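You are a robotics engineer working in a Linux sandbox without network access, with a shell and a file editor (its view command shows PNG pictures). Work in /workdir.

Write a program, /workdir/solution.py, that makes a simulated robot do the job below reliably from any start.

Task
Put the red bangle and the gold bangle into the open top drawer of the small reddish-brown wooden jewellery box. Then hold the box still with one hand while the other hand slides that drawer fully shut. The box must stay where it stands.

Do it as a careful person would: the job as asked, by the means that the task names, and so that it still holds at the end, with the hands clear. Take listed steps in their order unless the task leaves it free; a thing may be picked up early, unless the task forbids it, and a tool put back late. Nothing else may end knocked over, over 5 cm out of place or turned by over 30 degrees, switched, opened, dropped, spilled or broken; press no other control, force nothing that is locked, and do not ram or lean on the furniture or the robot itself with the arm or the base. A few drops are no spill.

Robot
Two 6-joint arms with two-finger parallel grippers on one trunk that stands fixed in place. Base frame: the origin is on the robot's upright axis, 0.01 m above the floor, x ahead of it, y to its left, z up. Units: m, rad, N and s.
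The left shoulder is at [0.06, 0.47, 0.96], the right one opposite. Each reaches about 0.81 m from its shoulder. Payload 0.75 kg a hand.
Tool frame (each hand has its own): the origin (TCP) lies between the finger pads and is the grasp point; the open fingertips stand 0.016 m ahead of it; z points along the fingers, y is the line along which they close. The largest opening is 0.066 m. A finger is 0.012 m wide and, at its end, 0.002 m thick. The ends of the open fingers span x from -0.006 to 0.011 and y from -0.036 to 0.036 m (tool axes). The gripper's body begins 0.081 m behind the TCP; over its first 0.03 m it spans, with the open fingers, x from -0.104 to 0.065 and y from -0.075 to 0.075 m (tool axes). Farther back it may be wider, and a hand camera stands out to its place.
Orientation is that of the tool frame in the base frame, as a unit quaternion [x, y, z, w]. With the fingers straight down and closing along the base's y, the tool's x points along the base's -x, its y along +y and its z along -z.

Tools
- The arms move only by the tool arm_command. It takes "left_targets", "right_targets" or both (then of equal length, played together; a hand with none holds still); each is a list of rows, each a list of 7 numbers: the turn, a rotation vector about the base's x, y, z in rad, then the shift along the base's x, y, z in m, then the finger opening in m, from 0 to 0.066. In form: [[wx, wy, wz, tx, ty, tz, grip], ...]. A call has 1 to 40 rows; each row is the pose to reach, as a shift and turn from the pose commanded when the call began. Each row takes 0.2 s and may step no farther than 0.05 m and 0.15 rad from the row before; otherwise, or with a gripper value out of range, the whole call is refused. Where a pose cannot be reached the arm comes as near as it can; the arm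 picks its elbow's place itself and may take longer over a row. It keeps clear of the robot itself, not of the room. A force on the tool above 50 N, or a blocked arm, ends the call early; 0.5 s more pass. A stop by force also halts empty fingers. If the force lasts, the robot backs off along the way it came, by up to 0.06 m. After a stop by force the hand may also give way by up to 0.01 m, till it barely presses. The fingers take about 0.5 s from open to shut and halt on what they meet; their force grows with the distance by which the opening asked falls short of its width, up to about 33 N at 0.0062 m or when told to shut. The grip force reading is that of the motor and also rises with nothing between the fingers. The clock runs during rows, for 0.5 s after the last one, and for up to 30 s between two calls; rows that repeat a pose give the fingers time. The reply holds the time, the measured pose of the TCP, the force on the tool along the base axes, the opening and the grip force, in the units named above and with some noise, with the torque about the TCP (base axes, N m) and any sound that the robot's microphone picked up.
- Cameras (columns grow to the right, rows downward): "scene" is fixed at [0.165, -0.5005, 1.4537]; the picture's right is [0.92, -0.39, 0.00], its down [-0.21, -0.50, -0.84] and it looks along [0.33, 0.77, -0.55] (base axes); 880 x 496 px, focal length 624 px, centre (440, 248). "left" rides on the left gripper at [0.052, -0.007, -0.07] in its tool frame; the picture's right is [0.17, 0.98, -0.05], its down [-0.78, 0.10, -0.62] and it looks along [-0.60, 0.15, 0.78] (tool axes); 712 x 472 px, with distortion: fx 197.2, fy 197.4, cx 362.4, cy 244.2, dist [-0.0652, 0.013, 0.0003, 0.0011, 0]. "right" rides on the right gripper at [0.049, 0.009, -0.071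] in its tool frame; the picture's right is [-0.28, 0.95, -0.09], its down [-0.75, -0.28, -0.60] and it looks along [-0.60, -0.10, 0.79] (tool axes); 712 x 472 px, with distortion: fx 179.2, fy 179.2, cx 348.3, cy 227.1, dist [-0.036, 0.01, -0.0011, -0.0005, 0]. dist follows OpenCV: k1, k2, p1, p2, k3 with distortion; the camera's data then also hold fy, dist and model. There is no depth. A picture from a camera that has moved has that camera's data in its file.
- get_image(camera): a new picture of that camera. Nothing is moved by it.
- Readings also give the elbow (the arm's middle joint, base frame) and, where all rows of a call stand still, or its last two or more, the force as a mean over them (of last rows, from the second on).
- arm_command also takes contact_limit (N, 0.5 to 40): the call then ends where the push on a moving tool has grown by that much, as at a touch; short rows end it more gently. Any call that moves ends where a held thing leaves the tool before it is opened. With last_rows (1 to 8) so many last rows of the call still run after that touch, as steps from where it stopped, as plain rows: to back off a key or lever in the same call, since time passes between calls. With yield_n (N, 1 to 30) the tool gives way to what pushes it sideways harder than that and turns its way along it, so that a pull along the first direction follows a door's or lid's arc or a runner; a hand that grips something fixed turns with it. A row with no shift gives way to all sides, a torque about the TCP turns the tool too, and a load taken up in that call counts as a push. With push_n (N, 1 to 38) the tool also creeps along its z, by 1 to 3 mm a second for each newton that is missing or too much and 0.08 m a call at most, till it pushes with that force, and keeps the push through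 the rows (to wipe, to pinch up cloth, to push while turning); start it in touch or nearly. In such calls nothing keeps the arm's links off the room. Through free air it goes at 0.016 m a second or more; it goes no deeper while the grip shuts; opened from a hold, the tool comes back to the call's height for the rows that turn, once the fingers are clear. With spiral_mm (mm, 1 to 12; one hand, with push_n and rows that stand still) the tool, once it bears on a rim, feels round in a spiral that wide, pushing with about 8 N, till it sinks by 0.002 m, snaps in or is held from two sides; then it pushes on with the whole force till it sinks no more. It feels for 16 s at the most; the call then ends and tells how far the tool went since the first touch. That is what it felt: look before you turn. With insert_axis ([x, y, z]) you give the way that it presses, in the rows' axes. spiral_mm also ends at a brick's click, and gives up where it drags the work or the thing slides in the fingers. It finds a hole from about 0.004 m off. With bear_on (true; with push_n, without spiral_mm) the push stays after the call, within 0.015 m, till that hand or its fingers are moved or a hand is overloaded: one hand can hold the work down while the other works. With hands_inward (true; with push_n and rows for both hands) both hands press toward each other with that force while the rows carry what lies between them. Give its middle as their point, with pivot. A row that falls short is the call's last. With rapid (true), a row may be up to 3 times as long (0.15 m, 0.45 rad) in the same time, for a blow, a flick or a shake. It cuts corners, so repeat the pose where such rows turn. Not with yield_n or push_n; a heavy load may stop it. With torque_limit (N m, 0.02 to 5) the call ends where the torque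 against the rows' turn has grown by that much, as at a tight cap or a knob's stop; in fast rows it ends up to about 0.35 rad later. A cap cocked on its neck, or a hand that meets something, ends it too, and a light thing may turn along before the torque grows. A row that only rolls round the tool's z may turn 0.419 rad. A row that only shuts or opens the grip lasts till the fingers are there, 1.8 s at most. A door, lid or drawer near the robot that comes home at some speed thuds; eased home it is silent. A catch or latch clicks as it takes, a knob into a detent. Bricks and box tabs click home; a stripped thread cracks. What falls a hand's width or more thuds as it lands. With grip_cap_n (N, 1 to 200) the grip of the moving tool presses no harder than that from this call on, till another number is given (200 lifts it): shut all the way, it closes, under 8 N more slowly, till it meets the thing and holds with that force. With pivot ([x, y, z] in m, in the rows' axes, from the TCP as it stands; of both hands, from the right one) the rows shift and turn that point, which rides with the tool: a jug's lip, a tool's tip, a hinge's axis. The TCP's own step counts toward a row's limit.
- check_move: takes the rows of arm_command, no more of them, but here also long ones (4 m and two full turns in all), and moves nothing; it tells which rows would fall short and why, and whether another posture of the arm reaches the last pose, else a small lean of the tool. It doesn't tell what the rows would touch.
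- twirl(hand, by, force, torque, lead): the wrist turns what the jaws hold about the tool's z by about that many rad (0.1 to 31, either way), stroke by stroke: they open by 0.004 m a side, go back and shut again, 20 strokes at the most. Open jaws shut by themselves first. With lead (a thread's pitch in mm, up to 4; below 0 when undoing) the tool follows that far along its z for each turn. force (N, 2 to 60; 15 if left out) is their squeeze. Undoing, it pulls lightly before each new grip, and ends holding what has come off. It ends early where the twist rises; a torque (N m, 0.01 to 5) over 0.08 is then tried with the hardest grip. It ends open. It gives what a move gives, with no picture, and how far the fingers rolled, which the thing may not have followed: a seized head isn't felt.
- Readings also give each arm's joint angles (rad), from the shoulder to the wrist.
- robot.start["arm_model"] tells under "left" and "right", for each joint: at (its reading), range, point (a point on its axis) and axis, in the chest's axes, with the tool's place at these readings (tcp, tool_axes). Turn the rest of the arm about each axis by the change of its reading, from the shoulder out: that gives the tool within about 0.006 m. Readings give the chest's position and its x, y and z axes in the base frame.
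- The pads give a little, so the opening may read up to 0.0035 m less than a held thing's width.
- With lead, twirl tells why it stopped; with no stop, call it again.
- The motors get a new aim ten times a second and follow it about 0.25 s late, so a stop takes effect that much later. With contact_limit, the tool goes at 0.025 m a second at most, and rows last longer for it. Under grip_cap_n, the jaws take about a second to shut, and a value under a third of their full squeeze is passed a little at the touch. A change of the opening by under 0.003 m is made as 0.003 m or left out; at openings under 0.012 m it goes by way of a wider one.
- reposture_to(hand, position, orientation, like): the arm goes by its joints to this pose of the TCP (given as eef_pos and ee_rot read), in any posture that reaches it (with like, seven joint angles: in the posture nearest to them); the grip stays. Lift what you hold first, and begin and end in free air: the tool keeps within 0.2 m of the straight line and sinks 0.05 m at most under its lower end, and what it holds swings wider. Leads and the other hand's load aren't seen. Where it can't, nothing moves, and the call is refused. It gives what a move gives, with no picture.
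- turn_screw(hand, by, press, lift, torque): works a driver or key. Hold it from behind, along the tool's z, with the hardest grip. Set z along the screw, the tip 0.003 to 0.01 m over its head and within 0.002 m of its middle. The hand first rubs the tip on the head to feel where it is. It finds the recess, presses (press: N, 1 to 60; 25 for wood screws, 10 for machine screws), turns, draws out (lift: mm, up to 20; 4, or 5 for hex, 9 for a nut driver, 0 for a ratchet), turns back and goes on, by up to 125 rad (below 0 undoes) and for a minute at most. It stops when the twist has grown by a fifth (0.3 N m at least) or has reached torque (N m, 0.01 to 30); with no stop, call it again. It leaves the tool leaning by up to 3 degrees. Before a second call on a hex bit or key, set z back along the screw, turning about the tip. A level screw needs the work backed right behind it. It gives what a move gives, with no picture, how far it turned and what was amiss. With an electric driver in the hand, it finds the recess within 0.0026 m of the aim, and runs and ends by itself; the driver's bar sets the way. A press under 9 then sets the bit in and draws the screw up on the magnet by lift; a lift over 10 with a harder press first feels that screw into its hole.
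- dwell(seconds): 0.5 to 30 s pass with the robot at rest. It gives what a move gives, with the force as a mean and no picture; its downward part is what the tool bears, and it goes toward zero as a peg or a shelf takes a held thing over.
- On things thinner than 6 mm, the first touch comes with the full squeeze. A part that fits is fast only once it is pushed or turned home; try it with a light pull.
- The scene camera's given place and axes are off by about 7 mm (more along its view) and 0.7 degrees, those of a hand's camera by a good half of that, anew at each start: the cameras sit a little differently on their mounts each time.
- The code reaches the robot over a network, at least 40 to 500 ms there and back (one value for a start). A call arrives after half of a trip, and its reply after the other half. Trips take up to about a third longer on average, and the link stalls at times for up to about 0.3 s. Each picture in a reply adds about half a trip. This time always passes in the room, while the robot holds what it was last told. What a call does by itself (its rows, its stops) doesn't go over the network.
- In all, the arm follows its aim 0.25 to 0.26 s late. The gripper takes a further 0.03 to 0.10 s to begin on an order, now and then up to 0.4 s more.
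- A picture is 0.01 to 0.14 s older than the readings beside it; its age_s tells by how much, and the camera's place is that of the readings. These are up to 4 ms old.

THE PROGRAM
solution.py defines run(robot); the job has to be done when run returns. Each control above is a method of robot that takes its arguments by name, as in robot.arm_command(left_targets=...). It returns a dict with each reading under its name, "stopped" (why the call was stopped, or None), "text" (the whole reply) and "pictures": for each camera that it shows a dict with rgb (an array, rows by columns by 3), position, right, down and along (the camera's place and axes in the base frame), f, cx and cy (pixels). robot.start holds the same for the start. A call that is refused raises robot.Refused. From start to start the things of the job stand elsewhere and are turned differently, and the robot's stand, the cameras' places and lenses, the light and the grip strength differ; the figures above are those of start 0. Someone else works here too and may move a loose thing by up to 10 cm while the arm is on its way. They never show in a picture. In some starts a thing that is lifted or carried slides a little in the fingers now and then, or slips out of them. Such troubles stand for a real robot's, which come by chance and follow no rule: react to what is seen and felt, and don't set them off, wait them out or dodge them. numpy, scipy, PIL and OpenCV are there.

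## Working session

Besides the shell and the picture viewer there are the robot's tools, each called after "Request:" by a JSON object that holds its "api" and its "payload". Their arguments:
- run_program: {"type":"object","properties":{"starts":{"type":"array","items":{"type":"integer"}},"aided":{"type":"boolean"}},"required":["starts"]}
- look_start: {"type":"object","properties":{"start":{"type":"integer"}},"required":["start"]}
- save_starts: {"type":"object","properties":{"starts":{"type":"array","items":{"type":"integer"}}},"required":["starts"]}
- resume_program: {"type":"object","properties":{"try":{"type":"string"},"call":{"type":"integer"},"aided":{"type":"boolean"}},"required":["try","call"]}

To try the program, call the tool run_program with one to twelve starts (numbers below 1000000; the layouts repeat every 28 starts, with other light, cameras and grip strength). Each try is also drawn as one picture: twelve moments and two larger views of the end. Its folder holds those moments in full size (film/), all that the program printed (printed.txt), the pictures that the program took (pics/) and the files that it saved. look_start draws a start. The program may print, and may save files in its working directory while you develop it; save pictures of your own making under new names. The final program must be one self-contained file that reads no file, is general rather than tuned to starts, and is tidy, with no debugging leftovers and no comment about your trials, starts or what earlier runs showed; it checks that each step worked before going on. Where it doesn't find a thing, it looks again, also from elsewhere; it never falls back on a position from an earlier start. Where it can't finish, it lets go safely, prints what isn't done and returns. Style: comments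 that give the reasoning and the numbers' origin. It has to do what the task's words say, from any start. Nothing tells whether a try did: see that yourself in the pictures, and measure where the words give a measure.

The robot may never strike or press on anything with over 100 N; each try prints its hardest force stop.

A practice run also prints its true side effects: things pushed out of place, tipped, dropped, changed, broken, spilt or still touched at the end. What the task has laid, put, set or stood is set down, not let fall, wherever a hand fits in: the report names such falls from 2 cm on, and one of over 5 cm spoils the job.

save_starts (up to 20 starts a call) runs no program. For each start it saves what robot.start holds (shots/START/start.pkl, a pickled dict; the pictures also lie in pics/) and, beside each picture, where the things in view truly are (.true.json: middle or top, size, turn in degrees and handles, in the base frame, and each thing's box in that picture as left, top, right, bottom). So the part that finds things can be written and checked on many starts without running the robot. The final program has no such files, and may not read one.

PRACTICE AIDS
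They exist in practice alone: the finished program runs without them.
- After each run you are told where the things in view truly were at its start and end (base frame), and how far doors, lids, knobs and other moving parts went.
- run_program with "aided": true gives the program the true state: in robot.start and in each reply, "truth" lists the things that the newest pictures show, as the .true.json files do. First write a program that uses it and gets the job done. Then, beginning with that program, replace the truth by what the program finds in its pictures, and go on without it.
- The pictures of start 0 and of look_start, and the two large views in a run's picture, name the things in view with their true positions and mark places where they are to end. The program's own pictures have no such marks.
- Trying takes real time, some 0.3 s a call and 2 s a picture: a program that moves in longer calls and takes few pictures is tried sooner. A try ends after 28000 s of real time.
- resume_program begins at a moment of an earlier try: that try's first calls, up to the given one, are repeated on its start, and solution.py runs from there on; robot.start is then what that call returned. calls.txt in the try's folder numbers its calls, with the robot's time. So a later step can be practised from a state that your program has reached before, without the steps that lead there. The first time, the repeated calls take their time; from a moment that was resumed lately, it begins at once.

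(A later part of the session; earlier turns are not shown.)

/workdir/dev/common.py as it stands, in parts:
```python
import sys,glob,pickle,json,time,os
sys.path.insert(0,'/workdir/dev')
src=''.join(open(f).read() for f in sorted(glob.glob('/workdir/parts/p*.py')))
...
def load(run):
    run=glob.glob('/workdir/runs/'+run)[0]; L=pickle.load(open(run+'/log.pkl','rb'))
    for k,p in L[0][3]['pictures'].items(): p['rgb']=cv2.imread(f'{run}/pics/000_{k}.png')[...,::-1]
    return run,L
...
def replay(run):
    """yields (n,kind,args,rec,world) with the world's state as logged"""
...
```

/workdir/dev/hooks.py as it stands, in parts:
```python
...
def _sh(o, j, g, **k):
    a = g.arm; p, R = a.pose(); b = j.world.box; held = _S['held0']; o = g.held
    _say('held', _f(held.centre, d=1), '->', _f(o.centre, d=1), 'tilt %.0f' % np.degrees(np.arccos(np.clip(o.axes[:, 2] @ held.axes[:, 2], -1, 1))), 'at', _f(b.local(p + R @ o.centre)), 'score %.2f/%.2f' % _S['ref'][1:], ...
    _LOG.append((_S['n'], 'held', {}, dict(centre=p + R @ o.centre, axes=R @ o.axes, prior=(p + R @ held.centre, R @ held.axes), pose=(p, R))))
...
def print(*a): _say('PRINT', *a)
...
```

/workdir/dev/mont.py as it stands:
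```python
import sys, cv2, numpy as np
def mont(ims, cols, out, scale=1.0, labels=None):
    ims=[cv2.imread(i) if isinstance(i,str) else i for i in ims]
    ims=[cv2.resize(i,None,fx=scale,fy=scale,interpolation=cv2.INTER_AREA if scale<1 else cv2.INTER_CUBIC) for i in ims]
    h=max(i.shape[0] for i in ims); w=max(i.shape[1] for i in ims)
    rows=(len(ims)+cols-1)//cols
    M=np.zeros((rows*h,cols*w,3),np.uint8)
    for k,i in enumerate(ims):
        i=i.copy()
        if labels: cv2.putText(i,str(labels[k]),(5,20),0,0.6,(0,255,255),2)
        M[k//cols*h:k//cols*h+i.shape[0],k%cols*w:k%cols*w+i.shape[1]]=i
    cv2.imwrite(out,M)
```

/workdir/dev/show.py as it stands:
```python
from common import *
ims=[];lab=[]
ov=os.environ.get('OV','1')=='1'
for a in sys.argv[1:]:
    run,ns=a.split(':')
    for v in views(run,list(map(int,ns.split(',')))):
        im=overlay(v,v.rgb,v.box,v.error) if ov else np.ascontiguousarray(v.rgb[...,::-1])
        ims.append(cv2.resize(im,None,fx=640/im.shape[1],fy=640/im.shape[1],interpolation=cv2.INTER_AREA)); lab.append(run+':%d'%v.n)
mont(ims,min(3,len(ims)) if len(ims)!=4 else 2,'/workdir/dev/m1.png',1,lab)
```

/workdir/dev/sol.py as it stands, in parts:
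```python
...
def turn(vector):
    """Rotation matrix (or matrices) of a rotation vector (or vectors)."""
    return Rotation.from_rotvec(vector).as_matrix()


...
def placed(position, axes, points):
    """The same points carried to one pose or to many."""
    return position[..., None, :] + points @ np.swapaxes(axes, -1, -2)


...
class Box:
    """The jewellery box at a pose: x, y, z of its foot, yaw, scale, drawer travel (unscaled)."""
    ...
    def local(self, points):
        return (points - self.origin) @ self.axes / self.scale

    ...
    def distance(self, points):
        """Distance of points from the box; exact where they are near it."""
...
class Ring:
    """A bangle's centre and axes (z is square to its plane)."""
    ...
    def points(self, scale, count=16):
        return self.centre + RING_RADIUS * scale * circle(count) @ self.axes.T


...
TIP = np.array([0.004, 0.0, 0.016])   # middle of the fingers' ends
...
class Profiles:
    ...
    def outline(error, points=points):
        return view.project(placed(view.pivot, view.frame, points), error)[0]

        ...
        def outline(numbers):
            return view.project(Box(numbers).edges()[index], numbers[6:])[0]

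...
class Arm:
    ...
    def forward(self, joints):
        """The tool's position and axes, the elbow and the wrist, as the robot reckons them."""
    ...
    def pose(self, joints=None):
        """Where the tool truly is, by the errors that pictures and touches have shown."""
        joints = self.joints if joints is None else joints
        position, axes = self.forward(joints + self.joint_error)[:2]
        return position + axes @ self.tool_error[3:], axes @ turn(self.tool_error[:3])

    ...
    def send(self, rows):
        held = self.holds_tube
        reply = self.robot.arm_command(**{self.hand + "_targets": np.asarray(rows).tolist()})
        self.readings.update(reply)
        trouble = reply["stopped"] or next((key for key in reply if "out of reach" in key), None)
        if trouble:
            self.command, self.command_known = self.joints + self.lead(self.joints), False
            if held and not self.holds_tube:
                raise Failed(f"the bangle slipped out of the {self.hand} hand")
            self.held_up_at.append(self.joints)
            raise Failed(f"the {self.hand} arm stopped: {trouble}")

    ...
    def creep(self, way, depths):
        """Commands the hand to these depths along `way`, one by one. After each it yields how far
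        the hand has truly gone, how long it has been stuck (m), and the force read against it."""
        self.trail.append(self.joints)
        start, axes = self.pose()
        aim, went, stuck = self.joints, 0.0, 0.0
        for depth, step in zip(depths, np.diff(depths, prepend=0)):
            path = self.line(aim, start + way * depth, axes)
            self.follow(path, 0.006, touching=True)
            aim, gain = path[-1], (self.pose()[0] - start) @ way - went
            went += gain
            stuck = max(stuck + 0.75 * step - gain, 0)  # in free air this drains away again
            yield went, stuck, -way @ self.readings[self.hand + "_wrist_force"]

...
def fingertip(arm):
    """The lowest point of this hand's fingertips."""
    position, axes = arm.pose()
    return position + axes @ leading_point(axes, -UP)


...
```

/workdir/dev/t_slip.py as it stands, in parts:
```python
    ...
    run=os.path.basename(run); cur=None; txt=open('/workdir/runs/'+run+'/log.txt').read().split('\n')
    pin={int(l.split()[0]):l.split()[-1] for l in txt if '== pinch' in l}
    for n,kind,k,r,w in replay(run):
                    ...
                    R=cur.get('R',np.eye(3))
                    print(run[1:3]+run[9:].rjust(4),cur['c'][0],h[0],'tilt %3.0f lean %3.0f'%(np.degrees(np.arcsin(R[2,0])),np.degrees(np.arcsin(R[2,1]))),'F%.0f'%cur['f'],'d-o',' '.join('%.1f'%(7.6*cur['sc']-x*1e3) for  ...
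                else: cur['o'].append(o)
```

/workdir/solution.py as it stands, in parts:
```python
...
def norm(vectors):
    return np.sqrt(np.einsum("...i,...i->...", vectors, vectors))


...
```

```bash
cd /workdir; cat > dev/t_path.py <<'E'
import sys; sys.path.insert(0,'/workdir/dev')
from common import *
run,a,b=sys.argv[1],int(sys.argv[2]),int(sys.argv[3]); held=None; cmd={}
for n,kind,k,r,w in replay(run):
    if n>b: break
    if kind=='view': TB=Box(r['tb'])
    if kind=='held': p,R=r['pose']; held=Ring((r['centre']-p)@R,R.T@r['axes'])
    if kind=='follow': cmd[k['hand']]=r
    if kind=='arm_command' and n>=a:
        h=list(k)[0].split('_')[0]; arm=w.arms[h]; p,R=arm.pose()
        pts=placed(p,R,np.vstack(arm.outline(arm.opening)))
        print(n,'tip',(w.box.local(p+R@TIP)*1e3).round(),'hand clr %.0f'%(TB.distance(pts).min()*1e3),'open',arm.opening,'F',r[h+'_wrist_force'],'q',arm.joints)
        if n==b:
            rows=np.array(k[h+'_targets']); c=cmd[h]; P,A=arm.forward(c['command'])[:2]; off=arm.pose(c['joints'])[0]-P; dR=A.T@arm.pose(c['joints'])[1]
            for i,row in enumerate(rows):
                p2,R2=P+row[3:6]+off,turn(row[:3])@A@dR
                print('  row',i+1,'ring',(w.box.local(p2+R2@held.centre)*1e3).round(),'clr %.0f'%(TB.distance(placed(p2,R2,held.points(w.box.scale))).min()*1e3-4),'tilt %.0f'%np.degrees(np.arccos((R2@held.axes)[2,2])))
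            print('  end ring',(w.box.local(p+R@held.centre)*1e3).round(), r['text'][:300])
E
python dev/t_path.py 021_start69 58 76; python dev/show.py 021_start69:60,74
```

```text
58 tip [  90. -144.   33.] hand clr 11 open 0.036 F [3.9, 0.7, 4.9] q [0.464 1.058 1.155 0.731 0.473 2.002]
59 tip [  88. -147.   28.] hand clr 11 open 0.036 F [-1.3, 0.9, 3.1] q [0.463 1.065 1.155 0.728 0.483 2.014]
61 tip [  91. -150.   13.] hand clr 16 open 0.036 F [-10.8, -5.1, 6.9] q [0.457 1.091 1.157 0.757 0.464 1.976]
62 tip [  92. -148.   14.] hand clr 16 open 0.036 F [-13.6, -7.1, 6.8] q [0.457 1.093 1.155 0.778 0.457 1.955]
63 tip [  91. -149.   10.] hand clr 17 open 0.036 F [-10.9, -5.4, 7.0] q [0.457 1.1   1.155 0.78  0.456 1.948]
64 tip [  91. -148.    7.] hand clr 20 open 0.036 F [-13.5, -7.3, 7.4] q [0.457 1.109 1.148 0.782 0.456 1.946]
65 tip [  92. -148.    4.] hand clr 22 open 0.036 F [-14.1, -8.0, 9.5] q [0.457 1.114 1.148 0.792 0.45  1.936]
66 tip [  93. -148.    4.] hand clr 22 open 0.0357 F [-15.3, -7.9, 10.2] q [0.456 1.116 1.146 0.799 0.447 1.929]
67 tip [  93. -147.    4.] hand clr 23 open 0.0357 F [-16.0, -8.8, 13.5] q [0.456 1.119 1.144 0.806 0.443 1.918]
68 tip [  94. -146.    4.] hand clr 23 open 0.036 F [-16.3, -7.5, 7.6] q [0.456 1.121 1.139 0.801 0.443 1.92 ]
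69 tip [  93. -145.    4.] hand clr 22 open 0.0171 F [-16.1, -7.5, 8.2] q [0.457 1.121 1.137 0.798 0.445 1.922]
70 tip [  94. -144.    4.] hand clr 23 open 0.0168 F [-14.6, -6.3, 9.6] q [0.457 1.126 1.129 0.798 0.445 1.922]
71 tip [  95. -142.    3.] hand clr 24 open 0.0171 F [-16.8, -8.2, 12.4] q [0.457 1.13  1.123 0.798 0.445 1.922]
72 tip [  97. -140.    4.] hand clr 25 open 0.0168 F [-15.2, -8.5, 9.2] q [0.456 1.137 1.11  0.799 0.445 1.922]
73 tip [  97. -139.    4.] hand clr 24 open 0.0063 F [-15.4, -7.2, 8.3] q [0.457 1.137 1.108 0.792 0.445 1.927]
75 tip [  91. -151.   50.] hand clr 13 open 0.0059 F [6.3, 4.2, -9.8] q [0.454 1.018 1.16  0.667 0.531 2.072]
76 tip [  49. -207.  191.] hand clr 34 open 0.0 F [2.1, 2.0, 1.1] q [0.471 0.57  1.499 0.663 0.552 2.073]
  row 1 ring [  60. -171.   67.] clr 62 tilt 2
  row 2 ring [  59. -184.   87.] clr 49 tilt 2
  row 3 ring [  57. -200.  106.] clr 31 tilt 2
  row 4 ring [  54. -216.  125.] clr 20 tilt 2
  row 5 ring [  51. -233.  142.] clr 29 tilt 2
  row 6 ring [  43. -240.  156.] clr 32 tilt 1
  row 7 ring [  26. -228.  170.] clr 15 tilt 2
  row 8 ring [  10. -218.  185.] clr 15 tilt 4
  row 9 ring [  10. -208.  172.] clr 1 tilt 4
  row 10 ring [  17. -182.  177.] clr -6 tilt 6
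  row 11 ring [  18. -159.  181.] clr -4 tilt 8
  row 12 ring [  -4. -148.  180.] clr -5 tilt 6
  row 13 ring [ -25. -137.  178.] clr -6 tilt 3
  row 14 ring [ -47. -126.  176.] clr -1 tilt 2
  end ring [  20. -214.  192.] time: 129.4
left_eef_pos: [0.1212, 0.2549, 1.1559]
left_ee_rot: [0.603, 0.798, 0.004, -0.001]
left_wrist_force: [-1.0, 3.1, -5.2]
left_torque: [-0.26, -0.07, 0.0]
left_opening: 0.0661
left_finger_force: 0.0
left_joint angles: [1.299, -0.391, 0.0, 1.637, -0.007, 1.902, 0.0]
left_elbow: [0.044, 0.527,
```

View /workdir/dev/m1.png

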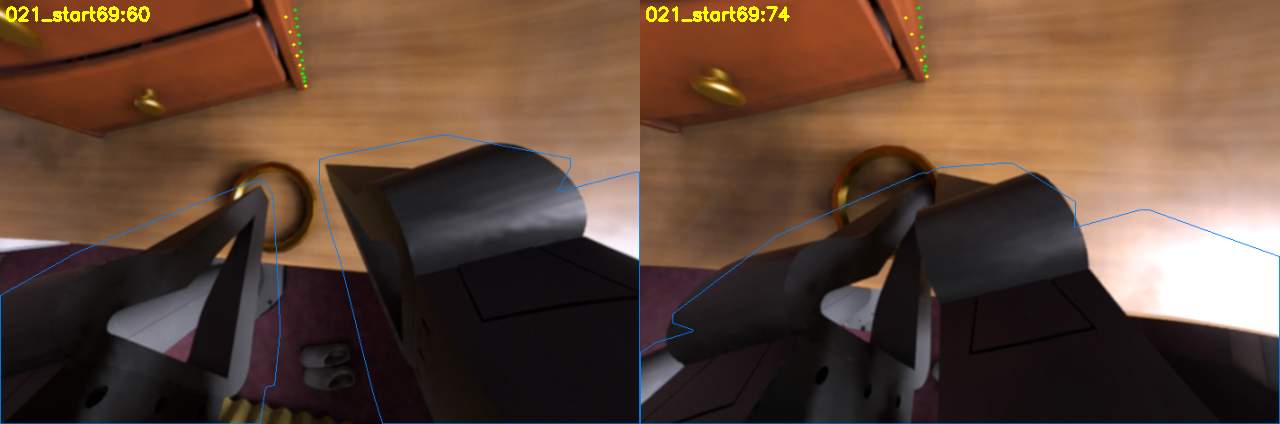

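```bash
cd /workdir; export OMP_NUM_THREADS=1; python dev/t_slip.py '01[3-9]*' '021*' > /tmp/slip.txt 2>&1; wc -l /tmp/slip.txt; grep -c ' g ' /tmp/slip.txt; echo slips; grep SLIP /tmp/slip.txt; echo changes; awk '{for(i=1;i<=NF;i++) if($i=="d-o"){d=$(i+2)-$(i+1); if(d>0.15||d<-0.15) print}}' /tmp/slip.txt | grep -v SLIP; echo cramped; awk '{m=$2%28; if($3=="g" && (m==0||m==3||m==13||m==14||m==23||m==26)) print}' /tmp/slip.txt
```

```text
97 /tmp/slip.txt
49
slips
13  14 g r tilt  39 lean   0 F33 d-o 1.2 1.2 T6  SLIP
14  28 g r tilt  40 lean   2 F33 d-o 4.0 4.1 T26  SLIP
14  31 g r tilt  45 lean  -0 F27 d-o 1.1 1.1 T11  SLIP
14  54 g r tilt  28 lean -12 F33 d-o 3.3 3.3 T2  SLIP
16  31 g r tilt  45 lean  -1 F27 d-o 1.2 1.2 T4  SLIP
17  44 g r tilt -39 lean  -1 F21 d-o 1.4 1.7 T12 [0] SLIP
changes
13   1 r l tilt -38 lean  -0 F33 d-o 1.0 1.3 T23 [3] 
13   1 g l tilt  40 lean  -0 F33 d-o 1.7 2.0 T26 [4] 
13  10 r r tilt  38 lean  -0 F34 d-o 0.9 1.2 T24 [1] 
13  14 r l tilt -28 lean  -1 F33 d-o 1.6 1.8 T20 [5, 3] 
13  15 r r tilt  37 lean  -2 F24 d-o 0.5 0.8 T21 [3] 
13  25 r l tilt  16 lean  -1 F33 d-o 1.0 2.5 T48 [5, 4] 
13  26 r l tilt  16 lean  -1 F32 d-o 1.5 2.3 T21 [3] 
14  29 g r tilt -46 lean   1 F33 d-o 1.0 1.2 T26  
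14  30 r r tilt  37 lean  -0 F28 d-o 0.9 1.3 T22 [3] 
14  31 r r tilt  30 lean   1 F27 d-o 3.5 3.7 T21 [2] 
14  39 r r tilt -17 lean  -0 F34 d-o 1.2 2.7 T22 [4] 
14  39 g r tilt -17 lean  -1 F33 d-o 2.1 2.4 T23 [2] 
14  42 r l tilt -27 lean  -0 F34 d-o 0.9 1.5 T21 [3] 
14  42 g r tilt  40 lean   1 F33 d-o 1.2 2.5 T21 [3] 
14  46 r l tilt -47 lean  -0 F29 d-o 0.7 0.9 T25 [2] 
14  47 r r tilt  28 lean  -1 F34 d-o 2.2 3.4 T22 [7] 
14  49 r r tilt  30 lean   0 F32 d-o 2.2 2.4 T24 [3] 
14  49 g r tilt  16 lean  -0 F32 d-o 1.3 1.5 T22 [0] 
14  54 r l tilt  17 lean   2 F33 d-o 1.3 1.1 T22 [1] 
16  28 g r tilt  38 lean   2 F33 d-o 0.9 2.9 T20 [8] 
16  33 r r tilt  30 lean  -0 F25 d-o 1.6 2.3 T20 [1] 
16  34 r r tilt -28 lean  -0 F27 d-o 0.9 1.1 T25 [0] 
16  34 g r tilt -29 lean  -0 F27 d-o 2.1 2.3 T22 [2] 
16  35 r r tilt  30 lean   1 F29 d-o 1.7 1.5 T18 [4] 
16  35 g r tilt  29 lean  -0 F29 d-o 0.9 1.2 T17 [2] 
16  47 r r tilt  28 lean  -1 F33 d-o 1.3 2.8 T15  
16  47 r r tilt  29 lean  -2 F33 d-o 1.3 1.6 T22 [6] 
16  47 g r tilt  17 lean   0 F33 d-o 1.3 2.2 T23 [1] 
16  54 g r tilt  38 lean   3 F33 d-o 0.9 3.7 T16  
16  54 g r tilt  29 lean   1 F33 d-o 2.1 2.3 T22 [0] 
17  37 g r tilt  39 lean   0 F33 d-o 1.5 1.3 T18 [1] 
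17  43 r r tilt  38 lean  -0 F31 d-o 1.2 1.4 T21 [1] 
17  43 g r tilt -29 lean  -1 F31 d-o 1.2 1.4 T22 [3] 
17  44 r l tilt  29 lean   1 F21 d-o 1.4 1.7 T21 [5] 
17  52 g r tilt  38 lean  -0 F23 d-o 1.7 1.9 T21 [0] 
17  55 g r tilt -29 lean  -0 F33 d-o 1.0 1.3 T19 [3] 
cramped
13  14 g r tilt  39 lean   0 F33 d-o 1.2 1.2 T6  SLIP
13  14 g r tilt  38 lean  -0 F33 d-o 1.2 1.2 T19 [2] 
13  23 g r tilt  39 lean  -1 F33 d-o 1.5 1.5 T28 [1] 
13  26 g r tilt  37 lean   1 F33 d-o 1.2 1.2 T25 [4] 
14  28 g r tilt  40 lean   2 F33 d-o 4.0 4.1 T26  SLIP
14  31 g r tilt  45 lean  -0 F27 d-o 1.1 1.1 T11  SLIP
14  41 g r tilt  38 lean   1 F27 d-o 1.5 1.5 T22 [6] 
14  42 g r tilt  40 lean   1 F33 d-o 1.2 2.5 T21 [3] 
14  54 g r tilt  28 lean -12 F33 d-o 3.3 3.3 T2  SLIP
14  54 g r tilt  39 lean   1 F33 d-o 1.3 1.3 T21 [1] 
16  28 g r tilt  38 lean   2 F33 d-o 0.9 2.9 T20 [8] 
16  31 g r tilt  45 lean  -1 F27 d-o 1.2 1.2 T4  SLIP
16  31 g r tilt  38 lean  -1 F27 d-o 1.6 1.6 T25 [4] 
16  54 g r tilt  38 lean   3 F33 d-o 0.9 3.7 T16  
16  54 g r tilt  29 lean   1 F33 d-o 2.1 2.3 T22 [0] 
17  51 g r tilt  39 lean  -2 F29 d-o 1.2 1.3 T30 [3] 
```

```bash
cd /workdir; tail -5 /tmp/slip.txt; python dev/t_slip.py '021*' 2>&1 | tail -20; cat dev/t_carry.py; cat dev/t_route.py; cat dev/t_plan.py
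```

```text
Traceback (most recent call last):
  File "/workdir/dev/t_slip.py", line 3, in <module>
    run=os.path.basename(run); cur=None; txt=open('/workdir/runs/'+run+'/log.txt').read().split('\n')
                                             ~~~~^^^^^^^^^^^^^^^^^^^^^^^^^^^^^^^^^
FileNotFoundError: [Errno 2] No such file or directory: '/workdir/runs/018_start44/log.txt'
21  39 r r tilt -17 lean  -0 F33 d-o 0.6 1.2 T24 [1] 
21  39 g r tilt -16 lean   1 F33 d-o 1.2 1.2 T23 [2] 
21  57 r l tilt -28 lean  -0 F33 d-o 1.1 1.1 T21 [1] 
21  57 g r tilt -47 lean   0 F33 d-o 0.3 1.9 T27  
21  57 g l tilt  28 lean   0 F33 d-o 1.1 1.1 T17 [1] 
21  59 r r tilt  29 lean   0 F31 d-o 1.4 1.4 T25 [3] 
21  59 g r tilt  45 lean  -1 F31 d-o 0.2 5.3 T27 [1] 
21  64 r r tilt -38 lean   0 F33 d-o 1.0 1.0 T30 [4] 
21  64 r r tilt -37 lean   0 F33 d-o 1.1 1.1 T18 [5] 
21  64 g r tilt  29 lean  -0 F32 d-o 1.1 1.1 T18 [1] 
21  65 r l tilt -28 lean  -0 F33 d-o 1.4 1.7 T17 [3] 
21  65 g r tilt  38 lean   0 F33 d-o 1.7 1.7 T22 [7] 
21  69 r r tilt  29 lean   1 F32 d-o 1.3 1.3 T21 [1] 
21  69 g r tilt  38 lean   1 F32 d-o 1.0 1.4 T6  SLIP
21  70 r l tilt -28 lean  -1 F31 d-o 1.4 2.2 T23 [3] 
21  70 g r tilt  38 lean   1 F31 d-o 1.1 1.1 T21 [0] 
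21  79 r r tilt  38 lean   0 F31 d-o 1.3 1.3 T28 [6] 
21  79 g r tilt  39 lean   0 F31 d-o 1.8 2.0 T26 [1] 
from common import *
S=700
def topdown(v,rgb,box):
    n=int(.6*S); u,w=np.meshgrid(np.arange(n),np.arange(n))
    P=np.stack([box.origin[0]+.2-w/S,box.origin[1]+.3-u/S,0*u+box.table],-1)
    px,ok=v.project(P.reshape(-1,3)); im=cv2.remap(np.ascontiguousarray(rgb[...,::-1]),px.reshape(n,n,2).astype(np.float32),None,cv2.INTER_LINEAR)
    pix=lambda p:np.stack([(box.origin[1]+.3-p[...,1])*S,(box.origin[0]+.2-p[...,0])*S],-1).round().astype(np.int32)
    cv2.polylines(im,[pix(box.world([(-HALF_W,HALF_D,0),(HALF_W,HALF_D,0),(HALF_W,-HALF_D,0),(-HALF_W,-HALF_D,0)])),pix(box.world([(-FRONT_X,-HALF_D,0),(FRONT_X,-HALF_D,0),(FRONT_X,-HALF_D-box.travel,0),(-FRONT_X,-HALF_D-box.travel,0)]))],True,(255,255,255),1)
    return im,pix
def dots(im,pix,pts,box):
    for p in pts:
        c=cv2.applyColorMap(np.uint8([[np.clip((p[2]-box.table)/.32*255,0,255)]]),cv2.COLORMAP_JET)[0,0].tolist()
        cv2.circle(im,tuple(pix(p).tolist()),3,c,-1)
if __name__=='__main__':
  ims=[];lab=[]
  for run in sorted(glob.glob('/workdir/runs/'+sys.argv[1])):
    run=os.path.basename(run); v=next(views(run)); box=Box(v.rec['tb']) if v.rec['tb'] is not None else v.box
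    im,pix=topdown(v,v.rgb,box); held=None; out=run; last=None
    for n,kind,k,r,w in replay(run):
        if kind=='held': p,R=r['pose']; held=Ring((r['centre']-p)@R,R.T@r['axes'])
        if kind=='arm_command':
            h=list(k)[0].split('_')[0]; rows=np.array(k[h+'_targets'])
            if held is not None and len(rows)>9 and rows[0,6]==0 and .002<last[h+'_opening']<.013:
                p,R=rpose(last,h); pts=p+rows[:,3:6]+turn(rows[:,:3])@R@held.centre; dots(im,pix,pts,box)
                out+=' %d rows max h %.0f'%(len(rows),1e3*(pts[:,2].max()-box.table))
        if 'left_opening' in r: last=r
    print(out); ims.append(im); lab.append(run[9:])
  mont(ims,4,'/workdir/dev/m1.png',1,lab)
from t_plan import *
from t_carry import topdown,dots
ims=[];lab=[]
for s in map(int,sys.argv[1].split(',')):
    w=mk(s); J=Job.__new__(Job); J.world=w; p=w.robot.start['pictures']['scene']; im,pix=topdown(Camera(p),p['rgb'],w.box); line=str(s)
    for c in COLOURS:
        wish=J.slot_wishes(c); cost,g=plan_transfer(w,w.bangles[c],wish)
        if g is None: continue
        a=g.arm; q=a.solve(g.position+g.way_out,g.axes); setq(a,q); a.grip=0; P=Planner(w,a); p=P.best_set_down(g.held,wish,q); t0=time.time()
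        path=P.route(a.solve(p[1][0],p[2]),g.held); t0=time.time()-t0; ctr=placed(*a.pose(path),g.held.centre[None])[:,0]; dots(im,pix,ctr[::8],w.box)
        ring=P.box.distance(placed(*a.pose(path[::5]),g.held.points(P.box.scale))).min()-.004
        line+=' | %s g%.1f p%.1f %.1fs over %.0f hand %.0f ring %.0f cpu %.1f'%(a.hand[0],g.cost,p[0],dur(a,path),1e3*(ctr[:,2].max()-ctr[-1,2]),clear(P,path),ring*1e3,t0)
        setq(a,a.home); w.bangles[c]=Ring(w.box.world((w.box.local(ctr[-1])[0],-.08,.15)))
    print(line,flush=True); ims.append(cv2.resize(im,None,fx=.8,fy=.8)); lab.append(s)
mont(ims,4,'/workdir/dev/m1.png',1,lab)
from common import *
class Fake:
    def __init__(s,d): s.start=d
def setq(arm,q): arm.readings[arm.hand+'_joint angles']=list(np.insert((q-arm.zero)*arm.signs,2,0))
def mk(s):
    d=pickle.load(open(f'/workdir/shots/{s}/start.pkl','rb')); T=truth(s); tb=truebox(T)
    w=World(Fake(d)); w.state[0]=tb; w.box=Box(tb)
    bs=sorted(T['bangles'],key=lambda q:-q[1])
    w.bangles={c:Ring(np.array([*b[:2],tb[2]+TUBE_RADIUS*tb[4]])) for c,b in zip(COLOURS,bs)}
    w.lain=list(w.bangles.values())
    loc=w.box.local(np.c_[CELLS.reshape(-1,2),np.zeros(w.bare.size)]); w.bare=((loc[:,1]<.03)&(abs(loc[:,0])<.4)).reshape(PLAN_SHAPE)
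    for a in w.arms.values(): setq(a,a.home)
    return w
tl=lambda R:np.degrees(np.arccos(-R[2,2]))*np.sign(-R[2,0]+1e-9)
def dur(a,path):
    p,R=a.forward(path)[:2]; return .2*np.maximum(norm(np.diff(p,axis=0))/.025,norm(turn_of(R[1:]@np.swapaxes(R[:-1],1,2)))/.12).sum()
def clear(P,path,held=None):
    pts,rad,_=P.body(P.arm,path[::5],P.arm.grip); d=(P.box.distance(pts)-rad).min()
    if held: d=min(d,P.box.distance(placed(*P.arm.pose(path[::5]),held.points(P.box.scale))).min()-.004)
    return d*1e3
def rt(w,a,q0,q1,held=None):
    setq(a,q0); P=Planner(w,a)
    try: path=P.route(q1,held); out='%.0fs/%.0f'%(dur(a,path),clear(P,path,held))
    except Failed: out='NOWAY'
    setq(a,a.home); return out
if __name__=='__main__':
  for s in (range(int(sys.argv[1]),int(sys.argv[2])) if len(sys.argv)==3 else map(int,sys.argv[1].split(','))):
    w=mk(s); line='%2d'%s; t0=time.time()
    J=Job.__new__(Job); J.world=w
    for c in COLOURS:
        wish=J.slot_wishes(c); cost,g=plan_transfer(w,w.bangles[c],wish); line+=' |'
        if g is None:
            cost,g,e=plan_relay(w,w.bangles[c],wish)
            if g is None: line+=' NONE'; continue
            a=g.arm; w.bangles[c]=Ring(e.position+e.axes@e.held.centre); w.lain.append(w.bangles[c])
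            line+=' relay %s%s %s'%(a.hand[0],(w.box.local(w.bangles[c].centre)[:2]*1e3).round(),rt(w,a,a.solve(g.position+g.way_out,g.axes),a.solve(e.position+e.way_out,e.axes),g.held))
            cost,g=plan_transfer(w,w.bangles[c],wish)
        a=g.arm; q=a.solve(g.position+g.way_out,g.axes); p=Planner(w,a).best_set_down(g.held,wish,q); slot=w.box.local(p[1][-1]+p[2]@g.held.centre)[::2]; q2=a.solve(p[1][0],p[2])
        a.grip=PINCH_OPEN; r1=rt(w,a,a.home,q); a.grip=0
        line+=' %s %.0f,%.0f g%.1f t%.0f%s p%.1f t%.0f %s %s'%(a.hand[0],*slot*1e3,g.cost,tl(g.axes),'s'*bool(g.way_out[2]<.04),p[0],tl(p[2]),r1,rt(w,a,q,q2,g.held))
        w.bangles[c]=Ring(w.box.world((slot[0],-.08,.15)))
    try:
        H,Q=plan_closing(w); line+=' | hold %s %s t%.0f push %s t%.0f'%(H[0].hand[0],H[1][:2],tl(H[2]),Q[1][0],tl(Q[2]))
    except Failed as e: line+=' | noclose'
    print(line,'%.0fs'%(time.time()-t0),flush=True)
```

```bash
cd /workdir; cat > dev/t_open.py <<'E'
from common import *
for run in sorted(sum([glob.glob('/workdir/runs/'+a) for a in sys.argv[1:]],[])):
    if not os.path.exists(run+'/log.txt'): continue
    run=os.path.basename(run); cur=None; txt=open('/workdir/runs/'+run+'/log.txt').read().split('\n')
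    pin={int(l.split()[0]):l.split()[-1] for l in txt if '== pinch' in l}
    for n,kind,k,r,w in replay(run):
        if kind=='arm_command':
            h=list(k)[0].split('_')[0]; rows=np.array(k[h+'_targets']); o=r[h+'_opening']; a=w.arms[h]
            if cur is None and rows[-1,6]==0 and .002<o<.013 and len(rows)==1 and pin: cur=dict(h=h,t=r['time'],o=o,o0=o,s='',c=pin[max(x for x in pin if x<n)],R=a.pose()[1],n=n)
            elif cur is not None and h==cur['h']:
                if rows[-1,6]==0 and abs(o-cur['o'])>.00025: cur['s']+=' %.0fs/z%.0f:%.1f'%(r['time']-cur['t'],w.box.local(fingertip(a))[2]*1e3,o*1e3); cur['o']=o
                if rows[-1,6]>0 or r['stopped'] or o<.002:
                    if cur['o0']-cur['o']>.0005: print(run[1:3]+run[9:].rjust(4),cur['n'],cur['c'][0],h[0],'tilt %3.0f'%np.degrees(np.arcsin(cur['R'][2,0])),'%.1f'%(cur['o0']*1e3),cur['s'])
                    cur=None
E
python dev/t_open.py '01[3-9]*' '021*'; python dev/show.py 021_start59:$(grep ' held ' runs/021_start59/log.txt | awk '{print $1}' | tail -2 | tr '\n' ',' | sed 's/,$//')
```

```text
13  14 67 g r tilt  39 6.0  6s/z56:0.0
13  25 33 r l tilt  16 7.2  12s/z252:6.8 16s/z239:6.5 20s/z221:6.1 28s/z229:5.7
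13  26 31 r l tilt  16 5.9  7s/z216:5.1
14  28 71 g r tilt  40 3.5  26s/z217:0.0
14  31 69 g r tilt  45 6.3  11s/z205:0.0
14  39 32 r r tilt -17 6.3  8s/z200:4.8
14  42 30 r l tilt -27 6.3  2s/z49:6.0 20s/z153:5.7
14  42 68 g r tilt  40 6.0  18s/z156:4.5
14  47 31 r r tilt  29 5.1  3s/z45:4.8 8s/z202:3.9
14  54 72 g r tilt  28 4.0  2s/z12:0.0
16  28 68 g r tilt  38 6.6  3s/z59:5.2 8s/z198:4.7
16  31 70 g r tilt  45 6.3  4s/z22:0.0
16  33 34 r r tilt  30 6.5  7s/z192:5.8
16  47 30 r r tilt  29 6.0  3s/z50:4.5
16  47 94 g r tilt  17 6.0  3s/z50:5.4 9s/z193:5.1
16  54 66 g r tilt  38 6.4  3s/z56:3.8
17  44 114 g r tilt -39 6.8  11s/z168:6.5 12s/z165:0.0
19  63 94 g r tilt -29 5.9  6s/z198:5.3 18s/z146:5.0
21  39 34 r r tilt -17 6.9  9s/z193:6.6 20s/z147:6.3
21  57 71 g r tilt -47 8.0  3s/z44:7.6 17s/z42:6.4
21  59 71 g r tilt  45 7.3  23s/z157:2.5 25s/z155:2.2
21  69 73 g r tilt  38 6.3  3s/z47:5.9 6s/z188:0.0
21  70 34 r l tilt -28 5.8  3s/z54:5.0
```

```bash
cd /workdir; export OMP_NUM_THREADS=1; sed -i "s/line+=' | %s g%.1f p%.1f %.1fs over/line+=' | y%.0f>%.0f'%(1e3*w.box.local(w.bangles[c].centre)[1],1e3*w.box.local(ctr)[:,1].min())+' %s g%.1f p%.1f %.1fs over/" dev/t_route.py; python dev/t_route.py 0,2,3,13,14,23,26,69,59,70,79,54; cp dev/m1.png dev/m2.png
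```

```text
0 | y30>-122 l g1.8 p13.2 3.7s over 12 hand 14 ring 11 cpu 1.7 | y-161>-183 r g2.4 p7.0 2.7s over 3 hand 19 ring 14 cpu 0.8
2 | y-101>-140 r g5.9 p3.6 2.5s over 10 hand 20 ring 15 cpu 0.3 | y-153>-179 r g1.0 p1.0 2.3s over 3 hand 17 ring 15 cpu 0.2
3 | y-99>-124 r g0.8 p13.8 2.7s over 3 hand 21 ring 15 cpu 0.4 | y-135>-233 r g9.5 p3.4 2.9s over 2 hand 16 ring 13 cpu 1.8
13 | y-93>-132 r g0.6 p11.3 2.9s over 19 hand 28 ring 16 cpu 0.6 | y-153>-240 r g8.8 p1.8 2.4s over 3 hand 21 ring 16 cpu 0.5
14 | y82>-122 l g0.8 p14.0 3.3s over 11 hand 20 ring 15 cpu 0.7 | y-184>-241 r g2.0 p8.2 2.2s over 3 hand 19 ring 14 cpu 1.8
23 | y-177>-183 r g1.2 p9.6 3.0s over 3 hand 21 ring 14 cpu 0.8 | y-164>-254 r g1.3 p4.1 3.6s over 12 hand 20 ring 15 cpu 5.9
26 | y34>-121 l g0.1 p9.2 2.7s over 7 hand 15 ring 14 cpu 0.6 | y-149>-176 r g4.3 p1.7 2.5s over 3 hand 18 ring 13 cpu 0.8
69 | y-93>-132 r g0.6 p7.2 2.9s over 19 hand 28 ring 16 cpu 0.7 | y-153>-235 r g5.3 p1.0 2.7s over 7 hand 11 ring 13 cpu 2.0
59 | y-99>-124 r g0.8 p13.3 2.7s over 3 hand 21 ring 15 cpu 0.4 | y-135>-239 r g9.1 p3.4 2.6s over 3 hand 16 ring 14 cpu 1.6
70 | y82>-122 l g0.8 p13.4 3.3s over 11 hand 20 ring 15 cpu 0.8 | y-184>-241 r g1.5 p8.2 2.2s over 3 hand 21 ring 14 cpu 1.8
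79 | y-177>-183 r g1.2 p9.5 3.0s over 3 hand 21 ring 14 cpu 0.8 | y-164>-224 r g1.3 p4.1 3.0s over 17 hand 27 ring 16 cpu 7.0
54 | y34>-121 l g0.1 p8.1 2.7s over 7 hand 15 ring 14 cpu 0.7 | y-149>-193 r g3.3 p1.5 2.6s over 3 hand 14 ring 14 cpu 0.7
```

View /workdir/dev/m2.png

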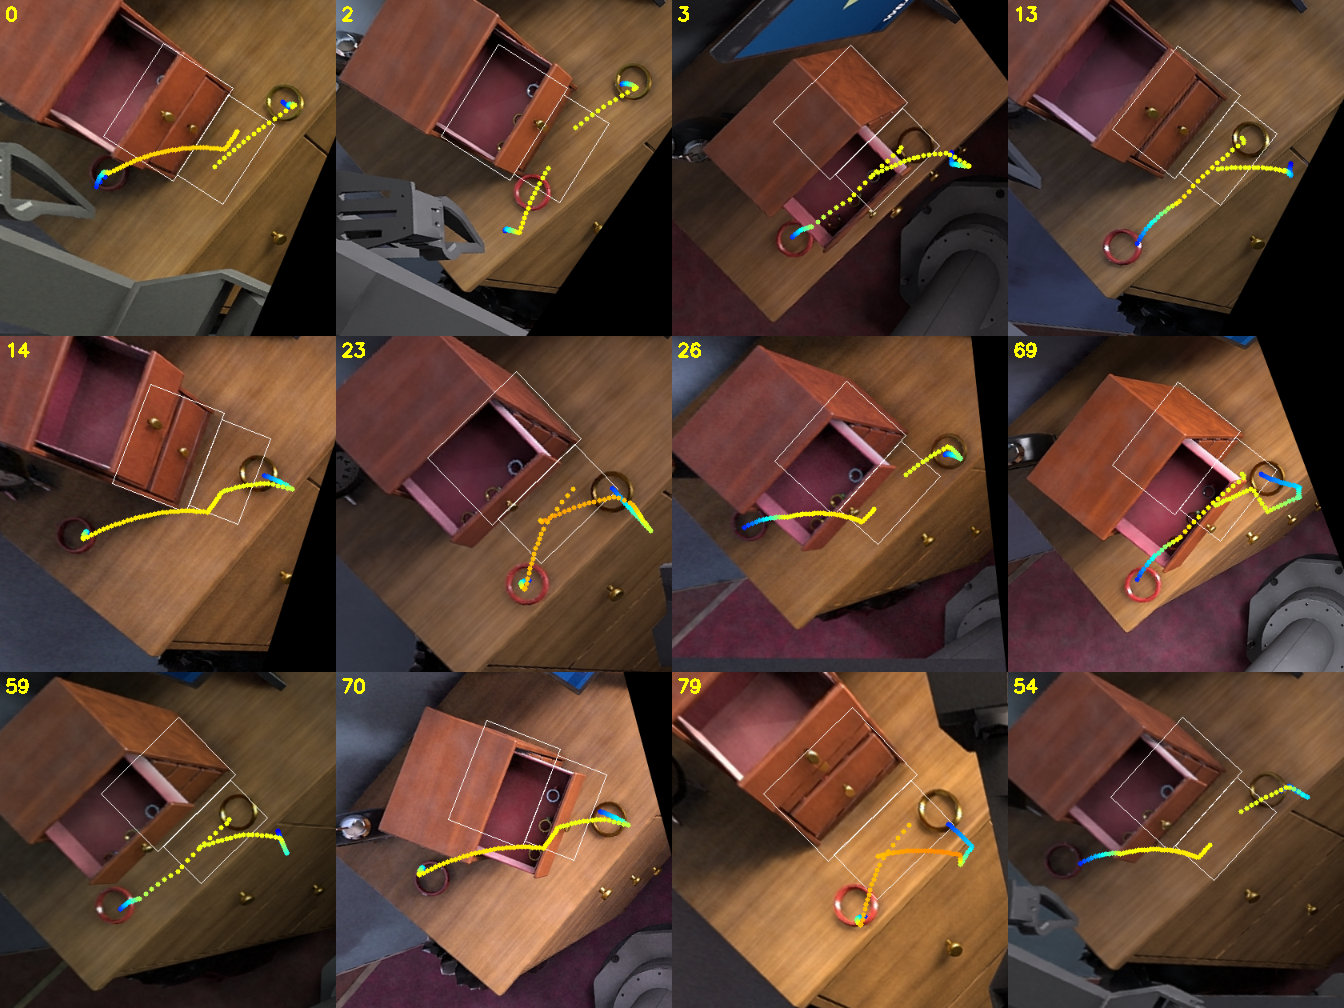

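```bash
cd /workdir; cat > dev/mk_replay.py <<'E'
from common import *
R={}
for run,n0,n1 in (('021_start69',75,76),('016_start31',72,72),('013_start14',69,70),('014_start31',71,73)):
    d,L=load(run); calls=[(n,k['right_targets'],r['time'],r['stopped']) for n,kind,k,r in L if kind=='arm_command' and n0<=n<=n1 and 'right_targets' in k]
    print(run,[(n,len(x),t,s and s[:20]) for n,x,t,s in calls])
    t0=[r['time'] for n,kind,k,r in L if n<n0 and 'time' in r][-1]; R[t0]=[np.round(x,5).tolist() for _,x,_,_ in calls]
open('/workdir/solution.py','w').write('ROWS=%r\n'%R+'''
import numpy as np
from scipy.spatial.transform import Rotation as Ro
def run(robot):
    calls=ROWS[min(ROWS,key=lambda t:abs(t-robot.start['time']))]; out=open('log2.txt','w')
    def look(r,tag):
        g=robot.get_image(camera='right'); p=np.array(r['right_eef_pos']); A=Ro.from_quat(r['right_ee_rot']).as_matrix()
        b=min((t for t in g['truth'] if t['name']=='bangle'),key=lambda t:np.linalg.norm(t['centre']-p),default=None)
        print(tag,r['time'],'z %.3f'%p[2],r['right_opening'],r['right_finger_force'],r['right_wrist_force'],b and (((b['centre']-p)@A*1e3).round(1).tolist(),b['tilt'],b['yaw']),r['stopped'],file=out,flush=True)
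    look(robot.arm_command(right_targets=[[0]*7]),'start')
    for rows in calls:
        rows=np.array(rows); prev=np.zeros(7)
        for i in range(0,len(rows),2):
            part=rows[i:i+2]
            r=robot.arm_command(right_targets=[[*(Ro.from_rotvec(x[:3])*Ro.from_rotvec(prev[:3]).inv()).as_rotvec(),*(x-prev)[3:6],0] for x in part]); prev=part[-1]
            look(r,i+2)
            if r['stopped']: return
''')
E
python dev/mk_replay.py; sed -n '73,78p' runs/021_start69/calls.txt | cut -c1-150
```

```text
021_start69 [(75, 9, 125.8, None), (76, 14, 129.4, 'stopped in row 8 (ri')]
016_start31 [(72, 15, 116.3, 'stopped in row 13 (r')]
013_start14 [(69, 9, 111.1, None), (70, 16, 114.7, 'stopped in row 1 (ri')]
014_start31 [(71, 14, 117.4, None), (72, 16, 125.0, 'stopped in row 15 (r'), (73, 22, 130.3, None)]
73 122.9 s arm_command
74 123.1 s get_image
75 125.8 s arm_command
76 129.4 s arm_command
77 133.3 s arm_command
78 136.9 s arm_command
```

Request:
{"api": "resume_program", "payload": {"try": "021_start69", "call": 74, "aided": true}}

```text
start 69: the program ran to its end; ended at 137 s after 18 calls; force stops 0; side effects: bangle on the floor; picture: runs/022_start69/film.png
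truly, at the start (base frame, m): bangle middle [0.371, 0.093, 0.733], turned -165.0 degrees; jewels drawer4 top [0.545, -0.053, 0.871], turned -38.0 degrees; bangle middle [0.559, -0.128, 0.733], turned -38.0 degrees; jewelry chest middle [0.605, 0.023, 0.822], turned -38.0 degrees; jewelry chest top drawer middle [0.534, -0.066, 0.878], slid to 0.0941 (shut 0.0, open 0.094); finger ring middle [0.478, -0.051, 0.874], turned -38.0 degrees; finger ring middle [0.514, -0.079, 0.874], turned -39.0 degrees; finger ring middle [0.553, -0.103, 0.874], turned -35.0 degrees; jewelry chest third drawer middle [0.592, 0.008, 0.837], slid to 0.0 (shut 0.0, open 0.094); jewelry chest second drawer middle [0.592, 0.008, 0.796], slid to 0.0 (shut 0.0, open 0.094)
truly, at the end (base frame, m): bangle middle [0.583, -0.063, 0.875], turned -169.0 degrees; jewels drawer4 top [0.545, -0.052, 0.871], turned -38.0 degrees; jewelry chest middle [0.605, 0.023, 0.822], turned -38.0 degrees; jewelry chest top drawer middle [0.535, -0.065, 0.878], slid to 0.0927 (shut 0.0, open 0.094); finger ring middle [0.554, -0.102, 0.874], turned -35.0 degrees; finger ring middle [0.514, -0.077, 0.874], turned -39.0 degrees; finger ring middle [0.478, -0.05, 0.874], turned -38.0 degrees; jewelry chest third drawer middle [0.592, 0.008, 0.837], slid to 0.0 (shut 0.0, open 0.094); jewelry chest second drawer middle [0.592, 0.008, 0.796], slid to 0.0 (shut 0.0, open 0.094); jewelry chest bottom drawer middle [0.592, 0.008, 0.755], slid to 0.0 (shut 0.0, open 0.094); bureau top left drawer middle [0.535, 0.054, 0.571], slid to 0.0 (shut 0.0, open 0.305); television cord middle [0.885, -0.044, 0.762]; bureau top centre drawer middle [0.791, -0.236, 0.571], slid to -0.0 (shut 0.0, open 0.305)
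truly, parts that move: jewelry chest top drawer slides from 0 (shut) to 94 (open) mm: 94.1 at the start, 92.7 to 94.1 on the way, 92.7 at the end; jewelry chest third drawer slides from 0 (shut) to 94 (open) mm: 0 at the start, 0 to 0 on the way, 0 at the end; jewelry chest second drawer slides from 0 (shut) to 94 (open) mm: 0 at the start, 0 to 0 on the way, 0 at the end; jewelry chest bottom drawer slides from 0 (shut) to 94 (open) mm: 0 at the start, 0 to 0 on the way, 0 at the end; bureau top left drawer slides from 0 (shut) to 305 (open) mm: 0 at the start, 0 to 0 on the way, 0 at the end; bureau middle left drawer slides from 0 (shut) to 305 (open) mm: 0 at the start, 0 to 0 on the way, 0 at the end; bureau top centre drawer slides from 0 (shut) to 305 (open) mm: -0 at the start, -0 to -0 on the way, -0 at the end
```

```bash
cd /workdir; cat runs/022_start69/log2.txt; ls runs/022_start69/pics; python - <<'E'
import sys; sys.path.insert(0,'/workdir/dev')
import cv2,glob,os
from mont import mont
fs=sorted(glob.glob('/workdir/runs/022_start69/pics/*right.png'))[-9:]
ims=[cv2.resize(cv2.imread(f)[110:310,180:440],None,fx=1.6,fy=1.6,interpolation=cv2.INTER_CUBIC) for f in fs]
mont(ims,3,'/workdir/dev/m1.png',1,[os.path.basename(f) for f in fs])
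E
```

```text
start 124.2 z 0.742 0.0063 31.7 [-15.6, -7.3, 8.1] ([3.9, -23.8, 10.8], 3, -52.0) None
2 125.7 z 0.743 0.0059 32.5 [-0.1, 0.8, -0.9] ([4.7, -24.4, 10.5], 5, -52.0) None
4 127.2 z 0.747 0.0059 32.0 [13.6, 7.2, -11.8] ([4.3, -23.9, 10.0], 5, -52.0) None
6 128.7 z 0.762 0.0059 32.0 [17.7, 7.1, -10.5] ([3.5, -24.4, 9.4], 6, -52.0) None
8 130.2 z 0.780 0.0059 31.7 [15.8, 7.9, -11.3] ([4.3, -24.2, 10.0], 6, -52.0) None
10 131.6 z 0.786 0.0059 31.6 [-0.6, 0.7, -10.4] ([4.5, -23.3, 9.3], 7, -52.0) None
2 133.1 z 0.824 0.0059 31.4 [17.2, 8.7, -8.5] ([3.1, -25.2, 10.2], 6, -52.0) None
4 134.6 z 0.863 0.0059 31.8 [15.4, 7.7, -7.6] ([3.8, -24.4, 10.5], 6, -52.0) None
6 136.7 z 0.898 0.0 25.1 [2.6, 0.7, 0.1] ([106.1, -19.9, 105.0], 0, -169.0) stopped in row 2 (right hand): the held thing left the tool; the commanded pose is now the measured one
093_right.json
093_right.png
095_right.json
095_right.png
097_right.json
097_right.png
100_right.json
100_right.png
102_right.json
102_right.png
104_right.json
104_right.png
106_right.json
106_right.png
108_right.json
108_right.png
111_right.json
111_right.png
113_right.json
113_right.png
```

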